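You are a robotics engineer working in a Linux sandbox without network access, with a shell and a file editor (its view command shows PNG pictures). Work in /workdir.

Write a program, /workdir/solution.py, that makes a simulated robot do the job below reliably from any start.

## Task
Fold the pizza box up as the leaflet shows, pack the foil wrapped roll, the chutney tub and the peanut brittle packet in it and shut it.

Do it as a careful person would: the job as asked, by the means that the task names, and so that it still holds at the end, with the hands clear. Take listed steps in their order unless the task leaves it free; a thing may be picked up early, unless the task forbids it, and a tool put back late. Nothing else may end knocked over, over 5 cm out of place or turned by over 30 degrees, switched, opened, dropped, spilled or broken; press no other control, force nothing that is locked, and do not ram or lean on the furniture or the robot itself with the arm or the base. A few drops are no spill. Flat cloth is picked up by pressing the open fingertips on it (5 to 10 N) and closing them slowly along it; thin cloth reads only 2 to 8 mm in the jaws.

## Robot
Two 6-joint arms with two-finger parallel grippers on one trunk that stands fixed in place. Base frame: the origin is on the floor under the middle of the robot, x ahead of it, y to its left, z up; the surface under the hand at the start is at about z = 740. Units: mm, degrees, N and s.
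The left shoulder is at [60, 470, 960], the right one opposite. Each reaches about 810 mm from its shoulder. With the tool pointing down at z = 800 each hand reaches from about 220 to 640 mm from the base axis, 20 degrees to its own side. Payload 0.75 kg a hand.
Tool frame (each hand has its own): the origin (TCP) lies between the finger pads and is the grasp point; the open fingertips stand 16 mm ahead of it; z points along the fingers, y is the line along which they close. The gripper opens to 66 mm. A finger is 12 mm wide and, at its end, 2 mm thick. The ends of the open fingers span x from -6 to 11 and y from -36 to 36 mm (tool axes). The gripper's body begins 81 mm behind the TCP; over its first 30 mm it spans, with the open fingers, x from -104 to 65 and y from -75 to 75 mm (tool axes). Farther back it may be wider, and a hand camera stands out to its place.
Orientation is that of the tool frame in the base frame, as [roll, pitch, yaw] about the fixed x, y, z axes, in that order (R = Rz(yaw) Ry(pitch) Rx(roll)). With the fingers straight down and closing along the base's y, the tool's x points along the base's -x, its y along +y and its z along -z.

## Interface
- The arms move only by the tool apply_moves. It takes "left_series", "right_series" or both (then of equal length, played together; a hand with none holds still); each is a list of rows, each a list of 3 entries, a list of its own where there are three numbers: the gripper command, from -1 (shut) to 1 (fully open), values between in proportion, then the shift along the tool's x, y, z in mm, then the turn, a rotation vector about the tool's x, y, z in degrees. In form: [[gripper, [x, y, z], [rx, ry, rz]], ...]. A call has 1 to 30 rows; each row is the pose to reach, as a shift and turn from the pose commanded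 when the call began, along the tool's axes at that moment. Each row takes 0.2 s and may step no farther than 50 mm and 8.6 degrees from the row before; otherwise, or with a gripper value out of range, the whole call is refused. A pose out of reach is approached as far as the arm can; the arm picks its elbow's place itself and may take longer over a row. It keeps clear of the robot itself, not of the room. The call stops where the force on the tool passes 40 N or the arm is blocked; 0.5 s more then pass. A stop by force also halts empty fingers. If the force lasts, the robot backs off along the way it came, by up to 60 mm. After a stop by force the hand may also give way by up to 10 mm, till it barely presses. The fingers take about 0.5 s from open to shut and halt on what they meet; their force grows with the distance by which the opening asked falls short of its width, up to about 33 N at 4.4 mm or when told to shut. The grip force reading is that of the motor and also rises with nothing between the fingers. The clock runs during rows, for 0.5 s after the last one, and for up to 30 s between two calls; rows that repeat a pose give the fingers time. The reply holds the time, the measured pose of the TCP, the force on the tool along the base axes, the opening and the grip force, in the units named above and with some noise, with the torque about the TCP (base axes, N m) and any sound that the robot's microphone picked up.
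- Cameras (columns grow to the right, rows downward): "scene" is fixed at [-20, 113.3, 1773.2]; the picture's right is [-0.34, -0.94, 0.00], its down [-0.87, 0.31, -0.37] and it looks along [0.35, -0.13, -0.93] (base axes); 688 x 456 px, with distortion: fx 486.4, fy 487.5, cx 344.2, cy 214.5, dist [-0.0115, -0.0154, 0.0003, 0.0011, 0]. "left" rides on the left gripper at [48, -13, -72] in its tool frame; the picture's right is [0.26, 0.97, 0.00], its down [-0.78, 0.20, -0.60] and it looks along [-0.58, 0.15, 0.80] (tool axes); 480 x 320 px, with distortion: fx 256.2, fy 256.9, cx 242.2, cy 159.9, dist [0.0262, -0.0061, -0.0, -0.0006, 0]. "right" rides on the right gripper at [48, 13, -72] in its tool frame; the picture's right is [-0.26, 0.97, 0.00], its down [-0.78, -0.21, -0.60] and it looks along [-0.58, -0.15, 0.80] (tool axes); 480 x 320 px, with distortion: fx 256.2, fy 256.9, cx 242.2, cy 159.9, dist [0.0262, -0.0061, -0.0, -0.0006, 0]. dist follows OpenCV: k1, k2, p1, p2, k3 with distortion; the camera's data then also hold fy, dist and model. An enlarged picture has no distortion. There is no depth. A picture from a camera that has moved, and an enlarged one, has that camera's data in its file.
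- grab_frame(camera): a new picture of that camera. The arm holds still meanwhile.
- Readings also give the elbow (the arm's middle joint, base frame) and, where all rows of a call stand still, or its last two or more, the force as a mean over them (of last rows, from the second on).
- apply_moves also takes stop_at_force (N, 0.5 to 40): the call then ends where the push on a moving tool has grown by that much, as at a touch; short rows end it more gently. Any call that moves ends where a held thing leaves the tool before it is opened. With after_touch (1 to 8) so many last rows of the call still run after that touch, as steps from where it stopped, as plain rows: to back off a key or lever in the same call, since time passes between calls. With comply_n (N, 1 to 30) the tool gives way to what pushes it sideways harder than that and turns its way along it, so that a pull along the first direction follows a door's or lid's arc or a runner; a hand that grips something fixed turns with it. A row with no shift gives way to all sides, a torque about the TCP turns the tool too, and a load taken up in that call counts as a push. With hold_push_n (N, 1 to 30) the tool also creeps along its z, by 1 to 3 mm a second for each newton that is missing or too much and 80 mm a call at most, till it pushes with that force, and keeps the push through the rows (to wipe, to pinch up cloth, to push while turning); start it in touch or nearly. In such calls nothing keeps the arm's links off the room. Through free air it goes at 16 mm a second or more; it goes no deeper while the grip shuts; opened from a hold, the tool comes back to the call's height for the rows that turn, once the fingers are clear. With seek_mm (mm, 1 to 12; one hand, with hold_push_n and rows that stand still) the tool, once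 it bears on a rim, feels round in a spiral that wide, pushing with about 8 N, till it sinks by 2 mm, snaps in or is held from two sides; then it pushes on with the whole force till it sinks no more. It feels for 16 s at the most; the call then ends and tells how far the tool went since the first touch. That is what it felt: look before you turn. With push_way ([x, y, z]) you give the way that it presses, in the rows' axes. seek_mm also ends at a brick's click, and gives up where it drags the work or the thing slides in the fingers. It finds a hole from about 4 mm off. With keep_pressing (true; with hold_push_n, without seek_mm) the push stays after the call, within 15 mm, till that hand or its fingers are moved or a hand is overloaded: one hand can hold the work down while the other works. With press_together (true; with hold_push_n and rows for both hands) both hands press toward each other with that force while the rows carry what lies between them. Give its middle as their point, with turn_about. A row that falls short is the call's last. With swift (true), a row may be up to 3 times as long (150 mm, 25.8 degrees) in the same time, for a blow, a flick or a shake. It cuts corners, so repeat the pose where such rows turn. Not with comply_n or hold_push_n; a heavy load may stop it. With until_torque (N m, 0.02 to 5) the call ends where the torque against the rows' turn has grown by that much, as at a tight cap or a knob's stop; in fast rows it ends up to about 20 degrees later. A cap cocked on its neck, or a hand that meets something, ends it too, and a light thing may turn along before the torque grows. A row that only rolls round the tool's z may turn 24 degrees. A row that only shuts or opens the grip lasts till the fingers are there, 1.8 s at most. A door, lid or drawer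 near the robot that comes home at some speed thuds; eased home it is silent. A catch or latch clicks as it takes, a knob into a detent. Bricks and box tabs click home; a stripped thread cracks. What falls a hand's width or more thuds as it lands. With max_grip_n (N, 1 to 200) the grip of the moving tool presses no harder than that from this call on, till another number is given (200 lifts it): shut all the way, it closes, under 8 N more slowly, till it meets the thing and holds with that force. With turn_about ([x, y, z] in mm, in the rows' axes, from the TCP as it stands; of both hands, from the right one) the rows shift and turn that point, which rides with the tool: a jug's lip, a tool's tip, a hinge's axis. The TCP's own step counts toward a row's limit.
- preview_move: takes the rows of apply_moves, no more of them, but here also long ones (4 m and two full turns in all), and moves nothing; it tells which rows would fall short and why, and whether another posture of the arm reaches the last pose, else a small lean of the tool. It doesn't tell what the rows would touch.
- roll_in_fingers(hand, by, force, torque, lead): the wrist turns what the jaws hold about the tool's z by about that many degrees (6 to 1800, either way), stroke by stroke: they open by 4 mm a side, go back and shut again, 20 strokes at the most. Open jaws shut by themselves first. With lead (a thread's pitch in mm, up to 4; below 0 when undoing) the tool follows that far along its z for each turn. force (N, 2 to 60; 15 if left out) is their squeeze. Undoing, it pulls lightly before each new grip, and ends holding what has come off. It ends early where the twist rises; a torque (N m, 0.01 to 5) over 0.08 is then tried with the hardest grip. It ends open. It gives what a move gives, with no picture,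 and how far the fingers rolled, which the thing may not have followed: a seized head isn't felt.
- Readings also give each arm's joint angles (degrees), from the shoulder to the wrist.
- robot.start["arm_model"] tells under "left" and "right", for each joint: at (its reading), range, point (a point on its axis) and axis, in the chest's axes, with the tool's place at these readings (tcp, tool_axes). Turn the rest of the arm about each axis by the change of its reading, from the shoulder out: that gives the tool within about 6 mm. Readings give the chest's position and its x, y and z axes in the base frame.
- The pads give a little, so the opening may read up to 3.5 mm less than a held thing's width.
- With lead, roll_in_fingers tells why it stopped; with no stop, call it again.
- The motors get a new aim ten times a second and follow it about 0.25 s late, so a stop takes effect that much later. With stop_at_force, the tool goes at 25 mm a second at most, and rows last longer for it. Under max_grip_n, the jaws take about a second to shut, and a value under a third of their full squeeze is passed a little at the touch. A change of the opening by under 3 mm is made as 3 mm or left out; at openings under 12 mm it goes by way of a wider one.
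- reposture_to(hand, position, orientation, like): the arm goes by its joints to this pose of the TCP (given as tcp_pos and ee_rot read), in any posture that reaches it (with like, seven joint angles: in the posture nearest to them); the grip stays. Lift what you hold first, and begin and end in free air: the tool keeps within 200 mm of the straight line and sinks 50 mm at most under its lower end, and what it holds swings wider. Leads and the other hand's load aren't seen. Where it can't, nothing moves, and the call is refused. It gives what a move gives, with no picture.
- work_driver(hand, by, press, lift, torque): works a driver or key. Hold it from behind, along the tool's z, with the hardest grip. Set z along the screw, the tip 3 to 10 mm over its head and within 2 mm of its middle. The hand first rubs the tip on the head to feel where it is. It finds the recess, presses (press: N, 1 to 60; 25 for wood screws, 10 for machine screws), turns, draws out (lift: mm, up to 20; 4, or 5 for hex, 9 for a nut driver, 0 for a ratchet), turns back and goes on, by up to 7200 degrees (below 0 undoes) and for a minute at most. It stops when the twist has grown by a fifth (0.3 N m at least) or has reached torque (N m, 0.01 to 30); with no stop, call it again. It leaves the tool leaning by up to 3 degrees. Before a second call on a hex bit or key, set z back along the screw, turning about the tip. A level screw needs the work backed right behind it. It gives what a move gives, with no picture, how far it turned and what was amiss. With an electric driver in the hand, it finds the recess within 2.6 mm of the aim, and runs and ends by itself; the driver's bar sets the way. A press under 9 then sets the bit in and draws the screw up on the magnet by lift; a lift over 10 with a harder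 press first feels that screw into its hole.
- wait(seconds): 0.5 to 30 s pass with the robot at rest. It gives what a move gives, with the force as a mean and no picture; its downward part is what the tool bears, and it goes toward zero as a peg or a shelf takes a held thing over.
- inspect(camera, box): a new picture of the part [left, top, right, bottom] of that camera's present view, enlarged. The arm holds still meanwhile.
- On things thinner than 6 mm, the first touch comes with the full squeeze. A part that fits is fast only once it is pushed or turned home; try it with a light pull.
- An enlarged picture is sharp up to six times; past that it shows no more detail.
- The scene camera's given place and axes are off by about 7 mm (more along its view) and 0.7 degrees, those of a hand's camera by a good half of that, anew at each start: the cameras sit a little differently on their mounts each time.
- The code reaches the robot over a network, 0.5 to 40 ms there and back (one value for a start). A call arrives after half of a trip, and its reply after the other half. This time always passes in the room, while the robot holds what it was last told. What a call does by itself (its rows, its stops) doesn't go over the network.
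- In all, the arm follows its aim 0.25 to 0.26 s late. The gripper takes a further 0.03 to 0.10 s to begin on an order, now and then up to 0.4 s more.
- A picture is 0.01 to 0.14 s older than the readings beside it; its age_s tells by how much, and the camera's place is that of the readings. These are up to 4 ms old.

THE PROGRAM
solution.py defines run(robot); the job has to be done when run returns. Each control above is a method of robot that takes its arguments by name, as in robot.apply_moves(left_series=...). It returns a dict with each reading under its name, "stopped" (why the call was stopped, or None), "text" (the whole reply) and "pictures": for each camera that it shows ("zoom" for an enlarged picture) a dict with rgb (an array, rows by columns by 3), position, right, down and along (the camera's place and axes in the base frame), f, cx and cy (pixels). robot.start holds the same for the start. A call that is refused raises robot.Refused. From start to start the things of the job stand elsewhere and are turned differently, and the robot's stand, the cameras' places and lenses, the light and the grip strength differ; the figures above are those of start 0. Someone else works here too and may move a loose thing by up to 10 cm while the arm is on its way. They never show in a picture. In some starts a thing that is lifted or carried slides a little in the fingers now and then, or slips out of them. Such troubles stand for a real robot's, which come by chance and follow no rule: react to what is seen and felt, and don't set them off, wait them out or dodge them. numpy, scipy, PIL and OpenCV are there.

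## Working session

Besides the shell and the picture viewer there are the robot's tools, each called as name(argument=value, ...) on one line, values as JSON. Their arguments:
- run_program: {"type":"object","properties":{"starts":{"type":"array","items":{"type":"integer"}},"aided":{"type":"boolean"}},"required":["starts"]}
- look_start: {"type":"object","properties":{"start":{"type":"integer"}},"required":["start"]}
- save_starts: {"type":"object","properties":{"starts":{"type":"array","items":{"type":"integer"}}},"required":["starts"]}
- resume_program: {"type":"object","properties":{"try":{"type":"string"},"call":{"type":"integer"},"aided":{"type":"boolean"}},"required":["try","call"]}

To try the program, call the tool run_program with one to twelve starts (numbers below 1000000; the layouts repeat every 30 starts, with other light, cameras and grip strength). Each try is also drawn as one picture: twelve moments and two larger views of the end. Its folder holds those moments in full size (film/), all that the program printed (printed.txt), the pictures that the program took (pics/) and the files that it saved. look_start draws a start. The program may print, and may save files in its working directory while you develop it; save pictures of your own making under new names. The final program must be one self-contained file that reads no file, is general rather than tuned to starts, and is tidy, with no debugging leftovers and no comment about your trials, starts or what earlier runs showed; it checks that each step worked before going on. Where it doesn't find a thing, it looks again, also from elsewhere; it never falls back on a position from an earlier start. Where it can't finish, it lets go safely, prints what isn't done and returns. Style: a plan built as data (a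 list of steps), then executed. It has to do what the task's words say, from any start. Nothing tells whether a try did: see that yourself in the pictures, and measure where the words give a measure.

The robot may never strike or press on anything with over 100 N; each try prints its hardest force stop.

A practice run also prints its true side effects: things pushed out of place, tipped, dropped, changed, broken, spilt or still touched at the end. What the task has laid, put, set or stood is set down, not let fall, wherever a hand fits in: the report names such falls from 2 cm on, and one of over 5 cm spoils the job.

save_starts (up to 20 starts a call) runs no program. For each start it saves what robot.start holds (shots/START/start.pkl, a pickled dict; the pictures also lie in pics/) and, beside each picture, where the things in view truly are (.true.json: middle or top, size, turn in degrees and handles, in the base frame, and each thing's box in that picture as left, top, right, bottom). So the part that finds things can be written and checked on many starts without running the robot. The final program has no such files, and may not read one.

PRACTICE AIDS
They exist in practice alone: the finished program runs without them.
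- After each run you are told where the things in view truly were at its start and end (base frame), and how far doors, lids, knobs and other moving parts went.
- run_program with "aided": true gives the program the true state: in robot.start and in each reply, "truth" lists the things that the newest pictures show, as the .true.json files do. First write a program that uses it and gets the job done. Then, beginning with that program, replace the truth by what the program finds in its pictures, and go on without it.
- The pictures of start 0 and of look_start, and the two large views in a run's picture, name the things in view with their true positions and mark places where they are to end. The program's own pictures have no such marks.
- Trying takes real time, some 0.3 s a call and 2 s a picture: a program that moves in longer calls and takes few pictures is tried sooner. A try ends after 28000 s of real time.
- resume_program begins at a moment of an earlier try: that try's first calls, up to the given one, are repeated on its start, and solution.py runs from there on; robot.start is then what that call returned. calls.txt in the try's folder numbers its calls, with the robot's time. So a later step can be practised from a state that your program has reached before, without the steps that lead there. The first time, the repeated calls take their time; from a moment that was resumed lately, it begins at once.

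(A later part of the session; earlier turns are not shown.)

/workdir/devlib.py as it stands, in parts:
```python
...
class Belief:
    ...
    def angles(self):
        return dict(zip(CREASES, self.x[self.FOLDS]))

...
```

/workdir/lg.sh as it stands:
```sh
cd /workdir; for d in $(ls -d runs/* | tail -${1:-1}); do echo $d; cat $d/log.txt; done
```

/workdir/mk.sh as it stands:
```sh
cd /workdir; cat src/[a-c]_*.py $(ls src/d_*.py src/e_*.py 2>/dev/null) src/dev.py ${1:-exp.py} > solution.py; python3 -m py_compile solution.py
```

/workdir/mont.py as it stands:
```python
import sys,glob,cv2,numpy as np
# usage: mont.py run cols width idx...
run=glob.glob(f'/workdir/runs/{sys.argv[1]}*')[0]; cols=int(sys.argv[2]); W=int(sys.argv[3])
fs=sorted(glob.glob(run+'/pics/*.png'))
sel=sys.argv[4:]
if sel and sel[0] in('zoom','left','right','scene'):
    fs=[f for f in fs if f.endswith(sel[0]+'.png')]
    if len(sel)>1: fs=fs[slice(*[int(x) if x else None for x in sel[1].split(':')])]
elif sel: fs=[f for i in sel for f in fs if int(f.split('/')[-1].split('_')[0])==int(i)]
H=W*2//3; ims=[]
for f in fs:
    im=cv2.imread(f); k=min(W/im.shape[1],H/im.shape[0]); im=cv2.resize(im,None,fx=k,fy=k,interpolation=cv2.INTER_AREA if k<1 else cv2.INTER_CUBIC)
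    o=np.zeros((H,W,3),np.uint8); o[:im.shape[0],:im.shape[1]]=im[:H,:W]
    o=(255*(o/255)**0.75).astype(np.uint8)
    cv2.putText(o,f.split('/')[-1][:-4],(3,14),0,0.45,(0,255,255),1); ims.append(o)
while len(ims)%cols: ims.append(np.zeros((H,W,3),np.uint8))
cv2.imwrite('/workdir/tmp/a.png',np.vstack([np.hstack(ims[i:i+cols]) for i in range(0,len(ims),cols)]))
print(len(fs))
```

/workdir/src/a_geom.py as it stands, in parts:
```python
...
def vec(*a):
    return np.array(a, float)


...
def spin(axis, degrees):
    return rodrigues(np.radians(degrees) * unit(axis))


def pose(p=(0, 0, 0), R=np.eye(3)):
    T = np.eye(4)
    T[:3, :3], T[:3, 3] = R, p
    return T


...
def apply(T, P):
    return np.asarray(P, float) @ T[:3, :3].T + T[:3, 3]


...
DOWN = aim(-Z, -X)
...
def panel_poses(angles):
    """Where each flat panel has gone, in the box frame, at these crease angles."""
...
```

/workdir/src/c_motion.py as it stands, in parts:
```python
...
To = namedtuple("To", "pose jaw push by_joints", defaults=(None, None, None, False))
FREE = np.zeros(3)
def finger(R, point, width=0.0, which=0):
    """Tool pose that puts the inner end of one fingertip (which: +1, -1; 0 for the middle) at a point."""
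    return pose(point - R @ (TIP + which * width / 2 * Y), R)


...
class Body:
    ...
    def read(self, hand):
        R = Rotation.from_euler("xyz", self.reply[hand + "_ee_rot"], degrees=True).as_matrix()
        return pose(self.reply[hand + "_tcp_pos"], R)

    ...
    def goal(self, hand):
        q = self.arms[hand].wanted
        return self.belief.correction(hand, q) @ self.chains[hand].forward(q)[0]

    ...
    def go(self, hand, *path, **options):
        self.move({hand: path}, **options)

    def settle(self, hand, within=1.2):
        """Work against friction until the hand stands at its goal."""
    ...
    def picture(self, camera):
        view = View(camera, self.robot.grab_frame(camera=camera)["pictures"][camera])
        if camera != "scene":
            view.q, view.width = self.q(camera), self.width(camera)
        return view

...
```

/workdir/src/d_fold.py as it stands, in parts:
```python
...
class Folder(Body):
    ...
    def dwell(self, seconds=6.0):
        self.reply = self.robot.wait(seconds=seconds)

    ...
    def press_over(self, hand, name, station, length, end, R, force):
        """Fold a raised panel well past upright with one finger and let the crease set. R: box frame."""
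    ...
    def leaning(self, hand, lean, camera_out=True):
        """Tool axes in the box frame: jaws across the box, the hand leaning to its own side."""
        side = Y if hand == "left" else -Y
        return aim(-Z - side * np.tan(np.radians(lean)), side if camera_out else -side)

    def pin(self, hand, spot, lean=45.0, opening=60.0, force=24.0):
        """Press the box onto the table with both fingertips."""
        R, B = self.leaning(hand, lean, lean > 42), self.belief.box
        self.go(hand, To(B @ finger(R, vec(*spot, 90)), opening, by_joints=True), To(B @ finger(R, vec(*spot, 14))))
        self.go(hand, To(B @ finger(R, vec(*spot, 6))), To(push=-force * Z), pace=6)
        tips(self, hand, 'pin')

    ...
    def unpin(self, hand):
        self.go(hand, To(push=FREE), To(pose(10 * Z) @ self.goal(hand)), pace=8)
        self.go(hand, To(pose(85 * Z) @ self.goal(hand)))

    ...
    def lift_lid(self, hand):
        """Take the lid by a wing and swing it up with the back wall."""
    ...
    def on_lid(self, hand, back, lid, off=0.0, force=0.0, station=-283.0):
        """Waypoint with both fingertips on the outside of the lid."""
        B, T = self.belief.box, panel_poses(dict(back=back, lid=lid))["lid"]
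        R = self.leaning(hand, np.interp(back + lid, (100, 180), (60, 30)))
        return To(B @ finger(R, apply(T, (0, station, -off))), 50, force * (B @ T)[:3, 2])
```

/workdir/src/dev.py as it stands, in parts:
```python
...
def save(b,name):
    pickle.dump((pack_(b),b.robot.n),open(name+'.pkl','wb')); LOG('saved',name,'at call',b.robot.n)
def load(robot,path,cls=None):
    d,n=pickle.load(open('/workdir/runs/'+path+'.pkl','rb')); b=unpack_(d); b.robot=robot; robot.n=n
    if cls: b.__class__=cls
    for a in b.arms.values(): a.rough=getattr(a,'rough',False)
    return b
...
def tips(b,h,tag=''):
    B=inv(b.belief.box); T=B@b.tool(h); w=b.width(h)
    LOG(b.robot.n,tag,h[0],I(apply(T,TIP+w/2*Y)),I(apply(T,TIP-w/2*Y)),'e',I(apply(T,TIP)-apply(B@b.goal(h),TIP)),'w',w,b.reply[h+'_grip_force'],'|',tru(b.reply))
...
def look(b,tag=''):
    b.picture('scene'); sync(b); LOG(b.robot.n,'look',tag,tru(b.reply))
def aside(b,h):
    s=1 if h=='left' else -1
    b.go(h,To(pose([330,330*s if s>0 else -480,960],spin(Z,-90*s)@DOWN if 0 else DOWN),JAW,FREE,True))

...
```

resume_program(try="059_start28", call=310, aided=true)

```text
start 28: the program ran to its end; ended at 805 s after 57 calls; force stops 0; side effects: none; picture: runs/061_start28/film.png
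truly, at the start (base frame, mm): pizza box middle [367.0, -97.0, 741.0], turned -177.0 degrees; foil wrapped roll middle [512.0, 101.0, 752.0], turned -179.0 degrees; pizza box inside top [367.0, -99.0, 743.0], turned -177.0 degrees; chutney tub middle [312.0, 158.0, 752.0], turned 116.0 degrees; peanut brittle packet middle [435.0, 197.0, 749.0], turned -162.0 degrees; pizza box right side middle [260.0, -103.0, 741.0], turned to -0.0 degrees (shut 90.0, open 0.0); pizza box back wall middle [374.0, -209.0, 741.0], turned to -0.0 degrees (shut 90.0, open 0.0); pizza box right back ear middle [267.0, -215.0, 741.0], turned to 0.0 degrees (shut 90.0, open 0.0); pizza box front wall middle [361.0, 15.0, 741.0], turned to -0.0 degrees (shut 90.0, open 0.0); pizza box left side middle [474.0, -91.0, 741.0], turned to -0.0 degrees (shut 90.0, open 0.0); pizza box right front ear middle [254.0, 9.0, 741.0], turned to -0.0 degrees (shut 90.0, open 0.0); pizza box wall top middle [359.0, 44.0, 741.0], turned to -0.0 degrees (shut 90.0, open 0.0); pizza box left back ear middle [480.0, -202.0, 741.0], turned to 0.0 degrees (shut 90.0, open 0.0); pizza box inner wall middle [357.0, 73.0, 741.0], turned to -0.0 degrees (shut 90.0, open 0.0); pizza box lid middle [380.0, -316.0, 741.0], turned to 0.0 degrees (shut 90.0, open 0.0); pizza box left front ear middle [467.0, 22.0, 741.0], turned to -0.0 degrees (shut 90.0, open 0.0)
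truly, at the end (base frame, mm): pizza box middle [356.0, 343.0, 741.0], turned -176.0 degrees; foil wrapped roll middle [515.0, 101.0, 752.0], turned -179.0 degrees; chutney tub middle [290.0, 453.0, 752.0], turned 120.0 degrees; peanut brittle packet middle [421.0, 456.0, 749.0], turned -177.0 degrees; pizza box left back ear middle [415.0, 262.0, 767.0], turned to 86.8 degrees (shut 90.0, open 0.0); pizza box lid middle [369.0, 144.0, 811.0], turned to -0.4 degrees (shut 90.0, open 0.0); pizza box back wall middle [363.0, 235.0, 755.0], turned to 32.0 degrees (shut 90.0, open 0.0); pizza box left lid wing middle [446.0, 157.0, 830.0], turned to 86.4 degrees (shut 90.0, open 0.0); pizza box right back ear middle [308.0, 255.0, 767.0], turned to 86.5 degrees (shut 90.0, open 0.0); pizza box right lid wing middle [291.0, 147.0, 830.0], turned to 89.3 degrees (shut 90.0, open 0.0); pizza box lid flap middle [372.0, 89.0, 870.0], turned to 98.5 degrees (shut 90.0, open 0.0); pizza box left side middle [438.0, 348.0, 767.0], turned to 89.4 degrees (shut 90.0, open 0.0); pizza box right side middle [274.0, 338.0, 767.0], turned to 89.3 degrees (shut 90.0, open 0.0); pizza box wall top middle [351.0, 427.0, 793.0], turned to 88.9 degrees (shut 90.0, open 0.0); pizza box inner wall middle [351.0, 423.0, 767.0], turned to 90.3 degrees (shut 90.0, open 0.0)
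truly, parts that move: pizza box right side turns from 90 (shut) to 0 (open) degrees: -0 at the start, -0 to 89.5 on the way, 89.3 at the end; pizza box back wall turns from 90 (shut) to 0 (open) degrees: -0 at the start, -0.1 to 90.5 on the way, 32 at the end; pizza box right back ear turns from 90 (shut) to 0 (open) degrees: 0 at the start, 0 to 90 on the way, 86.5 at the end; pizza box front wall turns from 90 (shut) to 0 (open) degrees: -0 at the start, -0 to 89.4 on the way, 89.4 at the end; pizza box left side turns from 90 (shut) to 0 (open) degrees: -0 at the start, -0 to 89.5 on the way, 89.4 at the end; pizza box right front ear turns from 90 (shut) to 0 (open) degrees: -0 at the start, -0 to -0 on the way, -0 at the end; pizza box wall top turns from 90 (shut) to 0 (open) degrees: -0 at the start, -0 to 89.3 on the way, 88.9 at the end; pizza box left back ear turns from 90 (shut) to 0 (open) degrees: 0 at the start, 0 to 88.8 on the way, 86.8 at the end
```

```bash
sh /workdir/lg.sh
```

```text
runs/061_start28
313 pin l -20,-183,4 24,-183,4 e 2,2,-2 w 43.7 0.1 | 375,68,741 4 t0 ns=90 fs=90 front=89 top=89 inner=90 nbe=84 fbe=85 fw=86 nw=89 flap=19 
318 start r -1,-279,41 -2,-334,4 e -1,1,-1 w 65.9 0.1 | 375,68,742 4 t0 flap=21 
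320 over r 2,-244,29 1,-273,9 e 2,-4,-1 w 35.3 0.0 | flap=167 
321 off r 1,-301,93 1,-337,69 e 1,1,-1 w 43.3 0.0 | flap=99 
325 look flap 
saved flap at call 325
327 pin l -33,15,2 28,14,2 e -3,4,-4 w 61.1 0.3 | 375,68,741 4 t0 ffe=90 
332 wing r -77,-224,27 -79,-224,27 e -1,-2,0 w 2.3 11.3 | 
334 up r -77,-134,130 -79,-134,130 e -1,-2,-1 w 2.3 11.3 | 375,69,741 4 t0 lid=8 nbe=87 fbe=87 
338 look lid back=18 lid=-1 
saved lid at call 338
341 (35, 4) r -25,-243,114 24,-242,113 e -1,2,-5 w 49.6 0.1 | lid=3 
342 (50, 10) r -25,-197,160 25,-196,160 e 0,0,-3 w 49.6 0.1 | lid=8 
343 (65, 18) r -24,-132,189 26,-132,189 e 1,-1,-2 w 49.6 0.0 | back=71 
344 (80, 26) r -25,-61,190 25,-61,190 e 0,-1,-3 w 49.6 0.0 | back=90 lid=11 nbe=90 
saved half at call 344
347 free r -25,-60,190 25,-60,190 e 0,0,-3 w 49.6 0.0 | 371,108,749 4 t5 back=78 lid=6 fbe=89 
349 (88, 38) r -26,-5,170 23,-5,170 e -1,1,-3 w 49.6 0.0 | 366,169,753 4 t8 back=73 
351 (90, 50) r -24,22,147 25,23,147 e 0,1,-2 w 49.6 0.0 | 362,227,742 4 t0 back=70 
353 (90, 62) r -25,40,123 24,40,123 e -1,0,-2 w 49.6 0.0 | 361,254,741 4 t0 back=65 lid=4 nbe=88 
355 (90, 72) r -23,51,100 27,51,101 e 2,0,-1 w 49.6 0.1 | 360,256,741 4 t0 
357 (90, 82) r -23,56,74 27,56,75 e 2,-1,-3 w 49.6 0.0 | 358,302,741 4 t0 back=56 fbe=87 
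359 (90, 90) r -24,59,55 25,59,55 e 1,0,-2 w 49.6 0.1 | 356,336,741 3 t0 back=49 lid=2 
361 press r -26,55,47 24,55,47 e -1,-3,-10 w 49.6 0.1 | 355,343,741 3 t0 back=46 
saved press at call 361
362 off r -26,60,65 23,60,66 e -1,1,-4 w 49.6 0.0 | 
365 look end 356,343,741 4 t0 back=32 lid=-0 
367 look end 
```

```bash
cd /workdir
python3 - <<'E'
p='/workdir/src/d_fold.py'; s=open(p).read()
s+='''
    def hold_rim(self, hand):
        """Lay the fingers on the front wall's rim and press."""
        R, B = self.leaning(hand, 55, False), self.belief.box
        self.go(hand, To(B @ finger(R, vec(0, 76, 110)), 56, by_joints=True), To(B @ finger(R, vec(0, 76, 66))))
        self.settle(hand)
        self.go(hand, To(B @ finger(R, vec(0, 76, 56))), To(push=-20 * Z), pace=5)
        tips(self, hand, 'rim')
'''
open(p,'w').write(s)
E
cat > exp.py <<'E'

def main(robot):
    b=load(robot,'061_start28/lid',Folder); bel=b.belief; h='right'
    b.unpin('left'); b.hold_rim('left')
    a=bel.angles['back']
    b.go(h,b.on_lid(h,a,0,-60,0,-370)._replace(by_joints=True),b.on_lid(h,a,0,20,0,-330)); b.go(h,b.on_lid(h,a,0,20),pace=10)
    b.go(h,*[b.on_lid(h,*st,4) for st in ((35,0),(50,0),(70,4),(88,10))],pace=12); b.picture('scene'); tips(b,h,'up')
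    for st in ((90,25),(90,40),(90,52),(90,62)):
        b.go(h,b.on_lid(h,*st,3,0,-275),pace=8); b.picture('scene'); tips(b,h,st)
    save(b,'half')
    b.go('left',To(push=FREE),To(pose(5*Z)@b.goal('left')),pace=8); b.go('left',To(pose([0,40,10])@b.goal('left')),To(pose([0,150,90])@b.goal('left')))
    b.picture('scene'); tips(b,h,'free')
    for st in ((90,72),(90,82),(90,90)):
        b.go(h,b.on_lid(h,*st,3,0,-275),pace=8); b.picture('scene'); tips(b,h,st)
    b.go(h,b.on_lid(h,90,90,3,8,-275),pace=4); b.dwell(6); tips(b,h,'press')
    save(b,'press')
    b.go(h,To(push=FREE),b.on_lid(h,90,90,15,0,-275),pace=4); tips(b,h,'off')
    b.go(h,b.on_lid(h,90,90,80,0,-275),pace=10); aside(b,h); look(b,'end'); b.dwell(10); look(b,'end')
E
sh mk.sh
```

```text
(no output)
```

resume_program(try="061_start28", call=338, aided=true)

```text
start 28: the program ran to its end; ended at 811 s after 33 calls; force stops 0; side effects: none; picture: runs/062_start28/film.png
truly, at the start (base frame, mm): pizza box middle [367.0, -97.0, 741.0], turned -177.0 degrees; foil wrapped roll middle [512.0, 101.0, 752.0], turned -179.0 degrees; pizza box inside top [367.0, -99.0, 743.0], turned -177.0 degrees; chutney tub middle [312.0, 158.0, 752.0], turned 116.0 degrees; peanut brittle packet middle [435.0, 197.0, 749.0], turned -162.0 degrees; pizza box right side middle [260.0, -103.0, 741.0], turned to -0.0 degrees (shut 90.0, open 0.0); pizza box back wall middle [374.0, -209.0, 741.0], turned to -0.0 degrees (shut 90.0, open 0.0); pizza box right back ear middle [267.0, -215.0, 741.0], turned to 0.0 degrees (shut 90.0, open 0.0); pizza box front wall middle [361.0, 15.0, 741.0], turned to -0.0 degrees (shut 90.0, open 0.0); pizza box left side middle [474.0, -91.0,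 741.0], turned to -0.0 degrees (shut 90.0, open 0.0); pizza box right front ear middle [254.0, 9.0, 741.0], turned to -0.0 degrees (shut 90.0, open 0.0); pizza box wall top middle [359.0, 44.0, 741.0], turned to -0.0 degrees (shut 90.0, open 0.0); pizza box left back ear middle [480.0, -202.0, 741.0], turned to 0.0 degrees (shut 90.0, open 0.0); pizza box inner wall middle [357.0, 73.0, 741.0], turned to -0.0 degrees (shut 90.0, open 0.0); pizza box lid middle [380.0, -316.0, 741.0], turned to 0.0 degrees (shut 90.0, open 0.0); pizza box left front ear middle [467.0, 22.0, 741.0], turned to -0.0 degrees (shut 90.0, open 0.0)
truly, at the end (base frame, mm): pizza box middle [374.0, 75.0, 741.0], turned -175.0 degrees; foil wrapped roll middle [515.0, 101.0, 752.0], turned -179.0 degrees; chutney tub middle [310.0, 184.0, 752.0], turned 120.0 degrees; peanut brittle packet middle [435.0, 197.0, 749.0], turned -162.0 degrees; pizza box wall top middle [367.0, 158.0, 793.0], turned to 89.0 degrees (shut 90.0, open 0.0); pizza box front wall middle [367.0, 161.0, 767.0], turned to 89.4 degrees (shut 90.0, open 0.0); pizza box inner wall middle [368.0, 154.0, 767.0], turned to 90.2 degrees (shut 90.0, open 0.0); pizza box left side middle [456.0, 81.0, 767.0], turned to 89.5 degrees (shut 90.0, open 0.0); pizza box lid flap middle [378.0, 30.0, 926.0], turned to 98.3 degrees (shut 90.0, open 0.0); pizza box right side middle [293.0, 68.0, 767.0], turned to 89.5 degrees (shut 90.0, open 0.0); pizza box left lid wing middle [458.0, 11.0, 856.0], turned to 86.5 degrees (shut 90.0, open 0.0); pizza box right lid wing middle [303.0, -2.0, 856.0], turned to 89.3 degrees (shut 90.0, open 0.0); pizza box lid middle [381.0, -15.0, 859.0], turned to 56.8 degrees (shut 90.0, open 0.0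); pizza box left back ear middle [434.0, -6.0, 767.0], turned to 86.9 degrees (shut 90.0, open 0.0); pizza box right back ear middle [328.0, -14.0, 767.0], turned to 86.9 degrees (shut 90.0, open 0.0); pizza box back wall middle [382.0, -27.0, 762.0], turned to 52.7 degrees (shut 90.0, open 0.0)
truly, parts that move: pizza box right side turns from 90 (shut) to 0 (open) degrees: -0 at the start, -0 to 89.5 on the way, 89.5 at the end; pizza box back wall turns from 90 (shut) to 0 (open) degrees: -0 at the start, -0.1 to 90.5 on the way, 52.7 at the end; pizza box right back ear turns from 90 (shut) to 0 (open) degrees: 0 at the start, 0 to 90 on the way, 86.9 at the end; pizza box front wall turns from 90 (shut) to 0 (open) degrees: -0 at the start, -0 to 90.5 on the way, 89.4 at the end; pizza box left side turns from 90 (shut) to 0 (open) degrees: -0 at the start, -0 to 89.5 on the way, 89.5 at the end; pizza box right front ear turns from 90 (shut) to 0 (open) degrees: -0 at the start, -0 to -0 on the way, -0 at the end; pizza box wall top turns from 90 (shut) to 0 (open) degrees: -0 at the start, -0 to 89.3 on the way, 89 at the end; pizza box left back ear turns from 90 (shut) to 0 (open) degrees: 0 at the start, 0 to 90 on the way, 86.9 at the end
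```

```bash
sh /workdir/lg.sh
```

```text
runs/062_start28
342 rim l -29,76,54 26,76,54 e -1,0,-2 w 54.8 0.0 | 375,69,742 4 t0 ns=89 fs=89 top=89 inner=90 back=18 ffe=90 nbe=86 fbe=87 nw=89 flap=98 
346 up r -26,-73,194 24,-72,194 e -1,1,-3 w 49.6 0.0 | 375,70,743 4 t1 back=87 lid=9 nbe=89 fw=86 
348 (90, 25) r -25,-33,177 25,-33,177 e 0,0,-2 w 49.6 0.5 | 375,70,744 4 t2 front=90 back=90 lid=22 fbe=90 
350 (90, 40) r -24,-2,159 25,-2,159 e 0,0,-2 w 49.6 0.3 | lid=37 
352 (90, 52) r -24,19,139 26,20,139 e 1,0,-2 w 49.6 0.1 | lid=50 
354 (90, 62) r -23,33,120 27,33,120 e 2,0,-1 w 49.6 0.4 | 375,70,743 4 t1 lid=60 
saved half at call 354
357 free r -23,34,120 27,34,120 e 2,1,-1 w 49.6 0.0 | 375,74,741 4 t0 
359 (90, 72) r -23,43,100 26,43,100 e 1,0,1 w 49.6 0.1 | lid=69 
361 (90, 82) r -24,49,76 26,49,76 e 1,0,0 w 49.6 0.1 | lid=80 
363 (90, 90) r -24,50,57 26,50,57 e 1,0,0 w 49.6 0.1 | 374,74,741 4 t0 lid=89 
365 press r -26,49,50 23,49,50 e -2,-2,-7 w 49.6 0.4 | 373,72,741 4 t0 lid=92 
saved press at call 365
366 off r -26,53,67 23,53,68 e -1,3,-1 w 49.6 0.0 | 373,73,741 4 t0 back=88 lid=87 
369 look end 374,75,741 5 t0 lid=57 nbe=87 fbe=87 
371 look end 
```

```bash
cd /workdir
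python3 - <<'E'
p='/workdir/src/d_fold.py'; s=open(p).read()
s=s.replace("R = self.leaning(hand, np.interp(back + lid, (100, 180), (60, 30)))","R = self.leaning(hand, np.interp(back + lid, (20, 60), (50, 60)), False)")
s+='''
    def tucking(self, lid, flap, down=28.0, above=0.0, behind=30.0):
        """Waypoint with one fingertip on the lid and the other on its flap."""
        B, poses = self.belief.box, panel_poses(dict(back=90, lid=lid, flap=flap))
        front = apply(poses["flap"], (0, -300 - down, 0))
        across = front - apply(poses["lid"], (0, -300 + behind, 0))
        R, jaw = spin(X, np.degrees(np.arctan2(across[2], across[1]))) @ DOWN, np.linalg.norm(across)
        return To(B @ finger(R, front + above * Z, jaw, 1), jaw)
'''
open(p,'w').write(s)
E
cat > exp.py <<'E'

def main(robot):
    b=load(robot,'059_start28/wings',Folder); bel=b.belief; h='right'
    b.go(h,To(pose([0,-100,30])@b.goal(h)))
    b.pin('left',(0,-185),40,44)
    b.press_over(h,'flap',0,43,104,spin(X,30)@DOWN,4)
    b.go(h,To(pose([0,-100,30])@b.goal(h)))
    b.unpin('left'); look(b,'flap')
    b.hold_rim('left')
    b.lift_lid(h); aside(b,h); look(b,'lid')
    save(b,'lid')
    a=bel.angles['back']; B=bel.box
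    b.go(h,b.on_lid(h,a,0,-60,0,-380)._replace(by_joints=True),b.on_lid(h,a,0,20,0,-340)); b.go(h,b.on_lid(h,a,0,20),pace=10)
    b.go(h,*[b.on_lid(h,*st,4) for st in ((35,0),(50,0),(70,4),(88,10))],pace=12); tips(b,h,'up')
    for st,r in (((90,25),-270),((90,40),-250),((90,52),-232),((90,64),-218)):
        b.go(h,b.on_lid(h,*st,3,0,r),pace=8); tips(b,h,st)
    b.go('left',To(push=FREE),To(pose(5*Z)@b.goal('left')),pace=8); b.go('left',To(pose([0,70,10])@b.goal('left')),To(pose([0,110,130])@b.goal('left')))
    look(b,'free'); save(b,'half')
    f=bel.angles['flap']; L='left'
    b.go(L,b.tucking(64,f,above=40)._replace(by_joints=True),b.tucking(64,f,above=8)); b.go(L,b.tucking(68,f),pace=6); tips(b,L,'take')
    B=bel.box; R=b.leaning(h,50,False)
    b.go(h,To(pose([0,-90,10])@b.goal(h)),To(B@finger(R,vec(0,-115,44)),50)); b.go(h,To(B@finger(R,vec(0,-92,44))),pace=6); tips(b,h,'back')
    save(b,'backed')
    for st in ((70,75),(71,92),(72,108),(76,106,26),(80,104,22)):
        b.go(L,b.tucking(*st),pace=5); b.picture('scene'); tips(b,L,st)
    b.go(L,To(B@finger(DOWN,vec(0,35,76),50,-1),50),pace=5); tips(b,L,'open')
    b.go(L,To(B@finger(DOWN,vec(0,35,56),50,-1)),To(push=-8*Z),pace=5); b.dwell(6); tips(b,L,'press')
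    save(b,'press')
    b.go(h,To(pose([0,-60,20])@b.goal(h))); b.unpin(L)
    aside(b,h); aside(b,L); look(b,'end'); b.dwell(20); look(b,'end')
E
sh mk.sh
```

```text
(no output)
```

resume_program(try="059_start28", call=310, aided=true)

```text
start 28: the program ran to its end; ended at 830 s after 63 calls; force stops 0; side effects: none; picture: runs/063_start28/film.png
truly, at the start (base frame, mm): pizza box middle [367.0, -97.0, 741.0], turned -177.0 degrees; foil wrapped roll middle [512.0, 101.0, 752.0], turned -179.0 degrees; pizza box inside top [367.0, -99.0, 743.0], turned -177.0 degrees; chutney tub middle [312.0, 158.0, 752.0], turned 116.0 degrees; peanut brittle packet middle [435.0, 197.0, 749.0], turned -162.0 degrees; pizza box right side middle [260.0, -103.0, 741.0], turned to -0.0 degrees (shut 90.0, open 0.0); pizza box back wall middle [374.0, -209.0, 741.0], turned to -0.0 degrees (shut 90.0, open 0.0); pizza box right back ear middle [267.0, -215.0, 741.0], turned to 0.0 degrees (shut 90.0, open 0.0); pizza box front wall middle [361.0, 15.0, 741.0], turned to -0.0 degrees (shut 90.0, open 0.0); pizza box left side middle [474.0, -91.0, 741.0], turned to -0.0 degrees (shut 90.0, open 0.0); pizza box right front ear middle [254.0, 9.0, 741.0], turned to -0.0 degrees (shut 90.0, open 0.0); pizza box wall top middle [359.0, 44.0, 741.0], turned to -0.0 degrees (shut 90.0, open 0.0); pizza box left back ear middle [480.0, -202.0, 741.0], turned to 0.0 degrees (shut 90.0, open 0.0); pizza box inner wall middle [357.0, 73.0, 741.0], turned to -0.0 degrees (shut 90.0, open 0.0); pizza box lid middle [380.0, -316.0, 741.0], turned to 0.0 degrees (shut 90.0, open 0.0); pizza box left front ear middle [467.0, 22.0, 741.0], turned to -0.0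 degrees (shut 90.0, open 0.0)
truly, at the end (base frame, mm): pizza box middle [376.0, 78.0, 741.0], turned -176.0 degrees; foil wrapped roll middle [519.0, 102.0, 752.0], turned -178.0 degrees; chutney tub middle [310.0, 187.0, 752.0], turned 120.0 degrees; peanut brittle packet middle [435.0, 199.0, 749.0], turned -164.0 degrees; pizza box wall top middle [370.0, 161.0, 793.0], turned to 88.4 degrees (shut 90.0, open 0.0); pizza box front wall middle [370.0, 165.0, 767.0], turned to 89.4 degrees (shut 90.0, open 0.0); pizza box lid flap middle [371.0, 153.0, 772.0], turned to 87.3 degrees (shut 90.0, open 0.0); pizza box inner wall middle [370.0, 158.0, 768.0], turned to 90.9 degrees (shut 90.0, open 0.0); pizza box lid middle [377.0, 71.0, 793.0], turned to 92.2 degrees (shut 90.0, open 0.0); pizza box right lid wing middle [299.0, 69.0, 773.0], turned to 88.8 degrees (shut 90.0, open 0.0); pizza box right side middle [295.0, 72.0, 767.0], turned to 89.3 degrees (shut 90.0, open 0.0); pizza box left lid wing middle [454.0, 80.0, 773.0], turned to 87.9 degrees (shut 90.0, open 0.0); pizza box left side middle [458.0, 84.0, 767.0], turned to 89.3 degrees (shut 90.0, open 0.0); pizza box right back ear middle [329.0, -9.0, 767.0], turned to 89.4 degrees (shut 90.0, open 0.0); pizza box back wall middle [383.0, -9.0, 767.0], turned to 87.5 degrees (shut 90.0, open 0.0); pizza box left back ear middle [436.0, -1.0, 767.0], turned to 89.4 degrees (shut 90.0, open 0.0)
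truly, parts that move: pizza box right side turns from 90 (shut) to 0 (open) degrees: -0 at the start, -0 to 89.5 on the way, 89.3 at the end; pizza box back wall turns from 90 (shut) to 0 (open) degrees: -0 at the start, -0.3 to 90.5 on the way, 87.5 at the end; pizza box right back ear turns from 90 (shut) to 0 (open) degrees: 0 at the start, 0 to 90 on the way, 89.4 at the end; pizza box front wall turns from 90 (shut) to 0 (open) degrees: -0 at the start, -0 to 90.5 on the way, 89.4 at the end; pizza box left side turns from 90 (shut) to 0 (open) degrees: -0 at the start, -0 to 89.5 on the way, 89.3 at the end; pizza box right front ear turns from 90 (shut) to 0 (open) degrees: -0 at the start, -0 to -0 on the way, -0 at the end; pizza box wall top turns from 90 (shut) to 0 (open) degrees: -0 at the start, -0 to 89.3 on the way, 88.4 at the end; pizza box left back ear turns from 90 (shut) to 0 (open) degrees: 0 at the start, 0 to 90 on the way, 89.4 at the end
```

```bash
sh /workdir/lg.sh
```

```text
runs/063_start28
313 pin l -20,-183,4 24,-183,4 e 2,2,-2 w 43.7 0.1 | 375,68,741 4 t0 ns=90 fs=90 front=89 top=89 inner=90 nbe=84 fbe=85 fw=86 nw=89 flap=19 
318 start r -1,-279,42 -2,-334,5 e -1,1,0 w 65.9 0.1 | 375,68,742 4 t0 flap=21 
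320 over r 1,-265,51 1,-295,31 e 1,-1,-2 w 35.5 1.0 | 375,69,742 4 t0 flap=105 
321 off r 1,-301,94 1,-337,69 e 1,1,0 w 43.9 0.1 | flap=60 
325 look flap 375,68,742 4 t0 
330 rim l -29,78,54 27,78,54 e -1,2,-2 w 55.6 0.1 | 375,71,742 4 t0 ffe=90 
332 wing r -76,-221,26 -78,-221,26 e 0,1,-1 w 2.3 11.1 | 
334 up r -75,-133,130 -77,-133,130 e 1,-1,-2 w 2.3 11.1 | 376,72,742 4 t0 back=53 lid=9 nbe=87 
338 look lid 376,72,741 4 t0 back=17 lid=-2 fbe=87 
saved lid at call 338
341 up r 26,-72,195 -24,-73,195 e 1,1,-3 w 49.6 0.0 | 376,72,742 4 t0 back=88 lid=9 
342 (90, 25) r 26,-35,172 -23,-36,172 e 2,-1,-3 w 49.6 0.0 | 376,72,743 4 t1 back=90 lid=23 
343 (90, 40) r 25,-17,141 -25,-17,141 e 0,1,0 w 49.6 0.1 | 376,72,741 4 t0 lid=38 
344 (90, 52) r 24,-12,116 -25,-13,116 e 0,2,2 w 49.6 0.1 | lid=50 nbe=90 fbe=90 
345 (90, 64) r 24,-12,96 -25,-12,96 e 0,4,4 w 49.6 0.1 | lid=61 
348 look free 
saved half at call 348
350 take l 0,88,97 -1,36,103 e 0,0,0 w 52.7 0.3 | lid=67 
352 back r 24,-91,43 -25,-91,43 e 0,1,-1 w 49.6 0.1 | 376,73,741 4 t0 
saved backed at call 352
354 (70, 75) l 1,84,86 1,39,99 e 1,1,0 w 47.0 1.0 | 377,74,741 4 t0 lid=70 flap=74 
356 (71, 92) l 1,80,78 2,39,96 e 1,2,-1 w 44.1 1.0 | lid=72 flap=87 
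358 (72, 108) l 3,73,75 4,43,95 e 4,4,0 w 35.7 0.6 | 379,73,741 4 t0 flap=100 
360 (76, 106, 26) l 3,75,66 4,45,86 e 3,4,0 w 36.1 1.4 | lid=76 flap=97 
362 (80, 104, 22) l 3,77,57 3,47,75 e 3,4,-2 w 34.4 0.3 | 379,74,741 4 t0 lid=81 flap=95 
363 open l 0,87,75 0,36,75 e 0,1,-1 w 50.6 0.0 | 378,77,741 4 t0 back=87 flap=92 
365 press l -1,87,53 -1,36,53 e -1,2,-3 w 50.6 0.6 | 376,78,741 4 t0 lid=92 flap=87 
saved press at call 365
371 look end 
373 look end 
```

```bash
cd /workdir
cp exp.py tmp/exp_063.py; cp src/d_fold.py tmp/d_fold_063.py; ls runs/063_start28/pics; python3 mont.py 063 3 440 scene 3:9
```

```text
370_scene.json
370_scene.png
385_scene.json
385_scene.png
398_scene.json
398_scene.png
408_scene.json
408_scene.png
414_scene.json
414_scene.png
416_scene.json
416_scene.png
418_scene.json
418_scene.png
420_scene.json
420_scene.png
422_scene.json
422_scene.png
431_scene.json
431_scene.png
433_scene.json
433_scene.png
6
```

View /workdir/runs/063_start28/film.png

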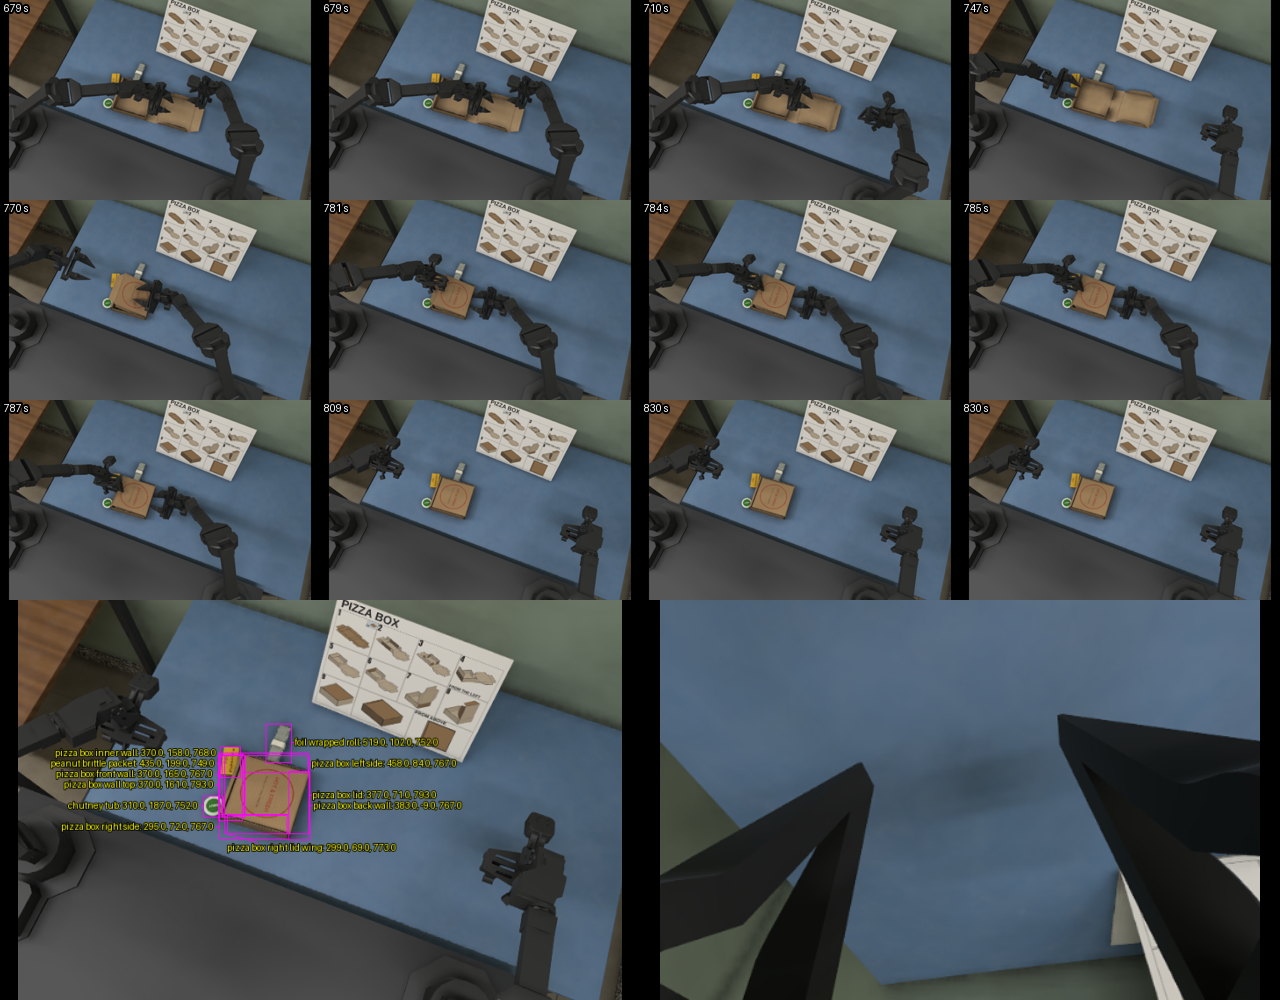

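```bash
cd /workdir; ls shots | tr '\n' ' '; ls shots/3 shots/3/pics; cat tmp/top2.py | head -40; python3 - <<'E'
import json,glob
t=json.load(open(glob.glob('/workdir/shots/3/**/*scene.true.json',recursive=True)[0]))
t=t['things'] if isinstance(t,dict) else t
for o in t:
    if not o['name'].startswith('pizza box ') or 'inside' in o['name']: print(o)
E
```

```text
0 1 10 11 12 13 14 15 16 17 18 19 2 20 21 22 23 24 25 26 27 28 29 3 4 5 6 7 8 9 shots/3:
pics
start.pkl

shots/3/pics:
000_left.json
000_left.png
000_left.true.json
000_right.json
000_right.png
000_right.true.json
000_scene.json
000_scene.png
000_scene.true.json
import sys; sys.path.insert(0,'/workdir')
from devlib import *
S=4.0; ys=np.arange(550,-750,-S); xs=np.arange(850,130,-S); ims=[]
G=np.array([[x,y,TABLE] for x in xs for y in ys])
for i in range(30):
    st=pickle.load(open(f'shots/{i}/start.pkl','rb')); v=View('scene',st['pictures']['scene'])
    uv=v.pixels(apply(inv(v.given),G)).reshape(len(xs),len(ys),2).astype(np.float32)
    im=cv2.remap(v.rgb[...,::-1].copy(),uv[...,0],uv[...,1],cv2.INTER_LINEAR)
    for x in (200,500,600): cv2.line(im,(0,int((850-x)/S)),(len(ys),int((850-x)/S)),(0,255,255) if x==500 else (0,120,255))
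    for y in (-400,0,400): cv2.line(im,(int((550-y)/S),0),(int((550-y)/S),8),(0,255,255))
    cv2.putText(im,str(i),(3,22),0,.5,(0,0,255),2); ims.append(im)
cv2.imwrite('tmp/a.png',np.vstack([np.hstack(ims[r*5:r*5+5]) for r in range(6)]))
{'name': 'pizza box', 'centre': [326.0, -250.0, 741.0], 'size': [163.0, 173.0, 3.0], 'yaw': -177.0, 'tilt': 0, 'foot_top_z': [740.0, 743.0], 'box': [316, 230, 427, 321]}
{'name': 'foil wrapped roll', 'centre': [435.0, -7.0, 752.0], 'size': [115.0, 36.0, 24.0], 'yaw': 173.0, 'tilt': 0, 'foot_top_z': [740.0, 764.0], 'box': [277, 179, 293, 199]}
{'name': 'pizza box inside', 'top': [326.0, -251.0, 743.0], 'size': [136.0, 136.0], 'yaw': -177.0}
{'name': 'chutney tub', 'centre': [355.0, 228.0, 752.0], 'size': [50.0, 50.0, 24.0], 'yaw': 129.0, 'tilt': 0, 'foot_top_z': [740.0, 764.0], 'box': [175, 143, 198, 166]}
{'name': 'peanut brittle packet', 'centre': [533.0, 137.0, 749.0], 'size': [75.0, 40.0, 18.0], 'yaw': 122.0, 'tilt': 0, 'foot_top_z': [740.0, 758.0], 'box': [249, 101, 284, 121]}
```

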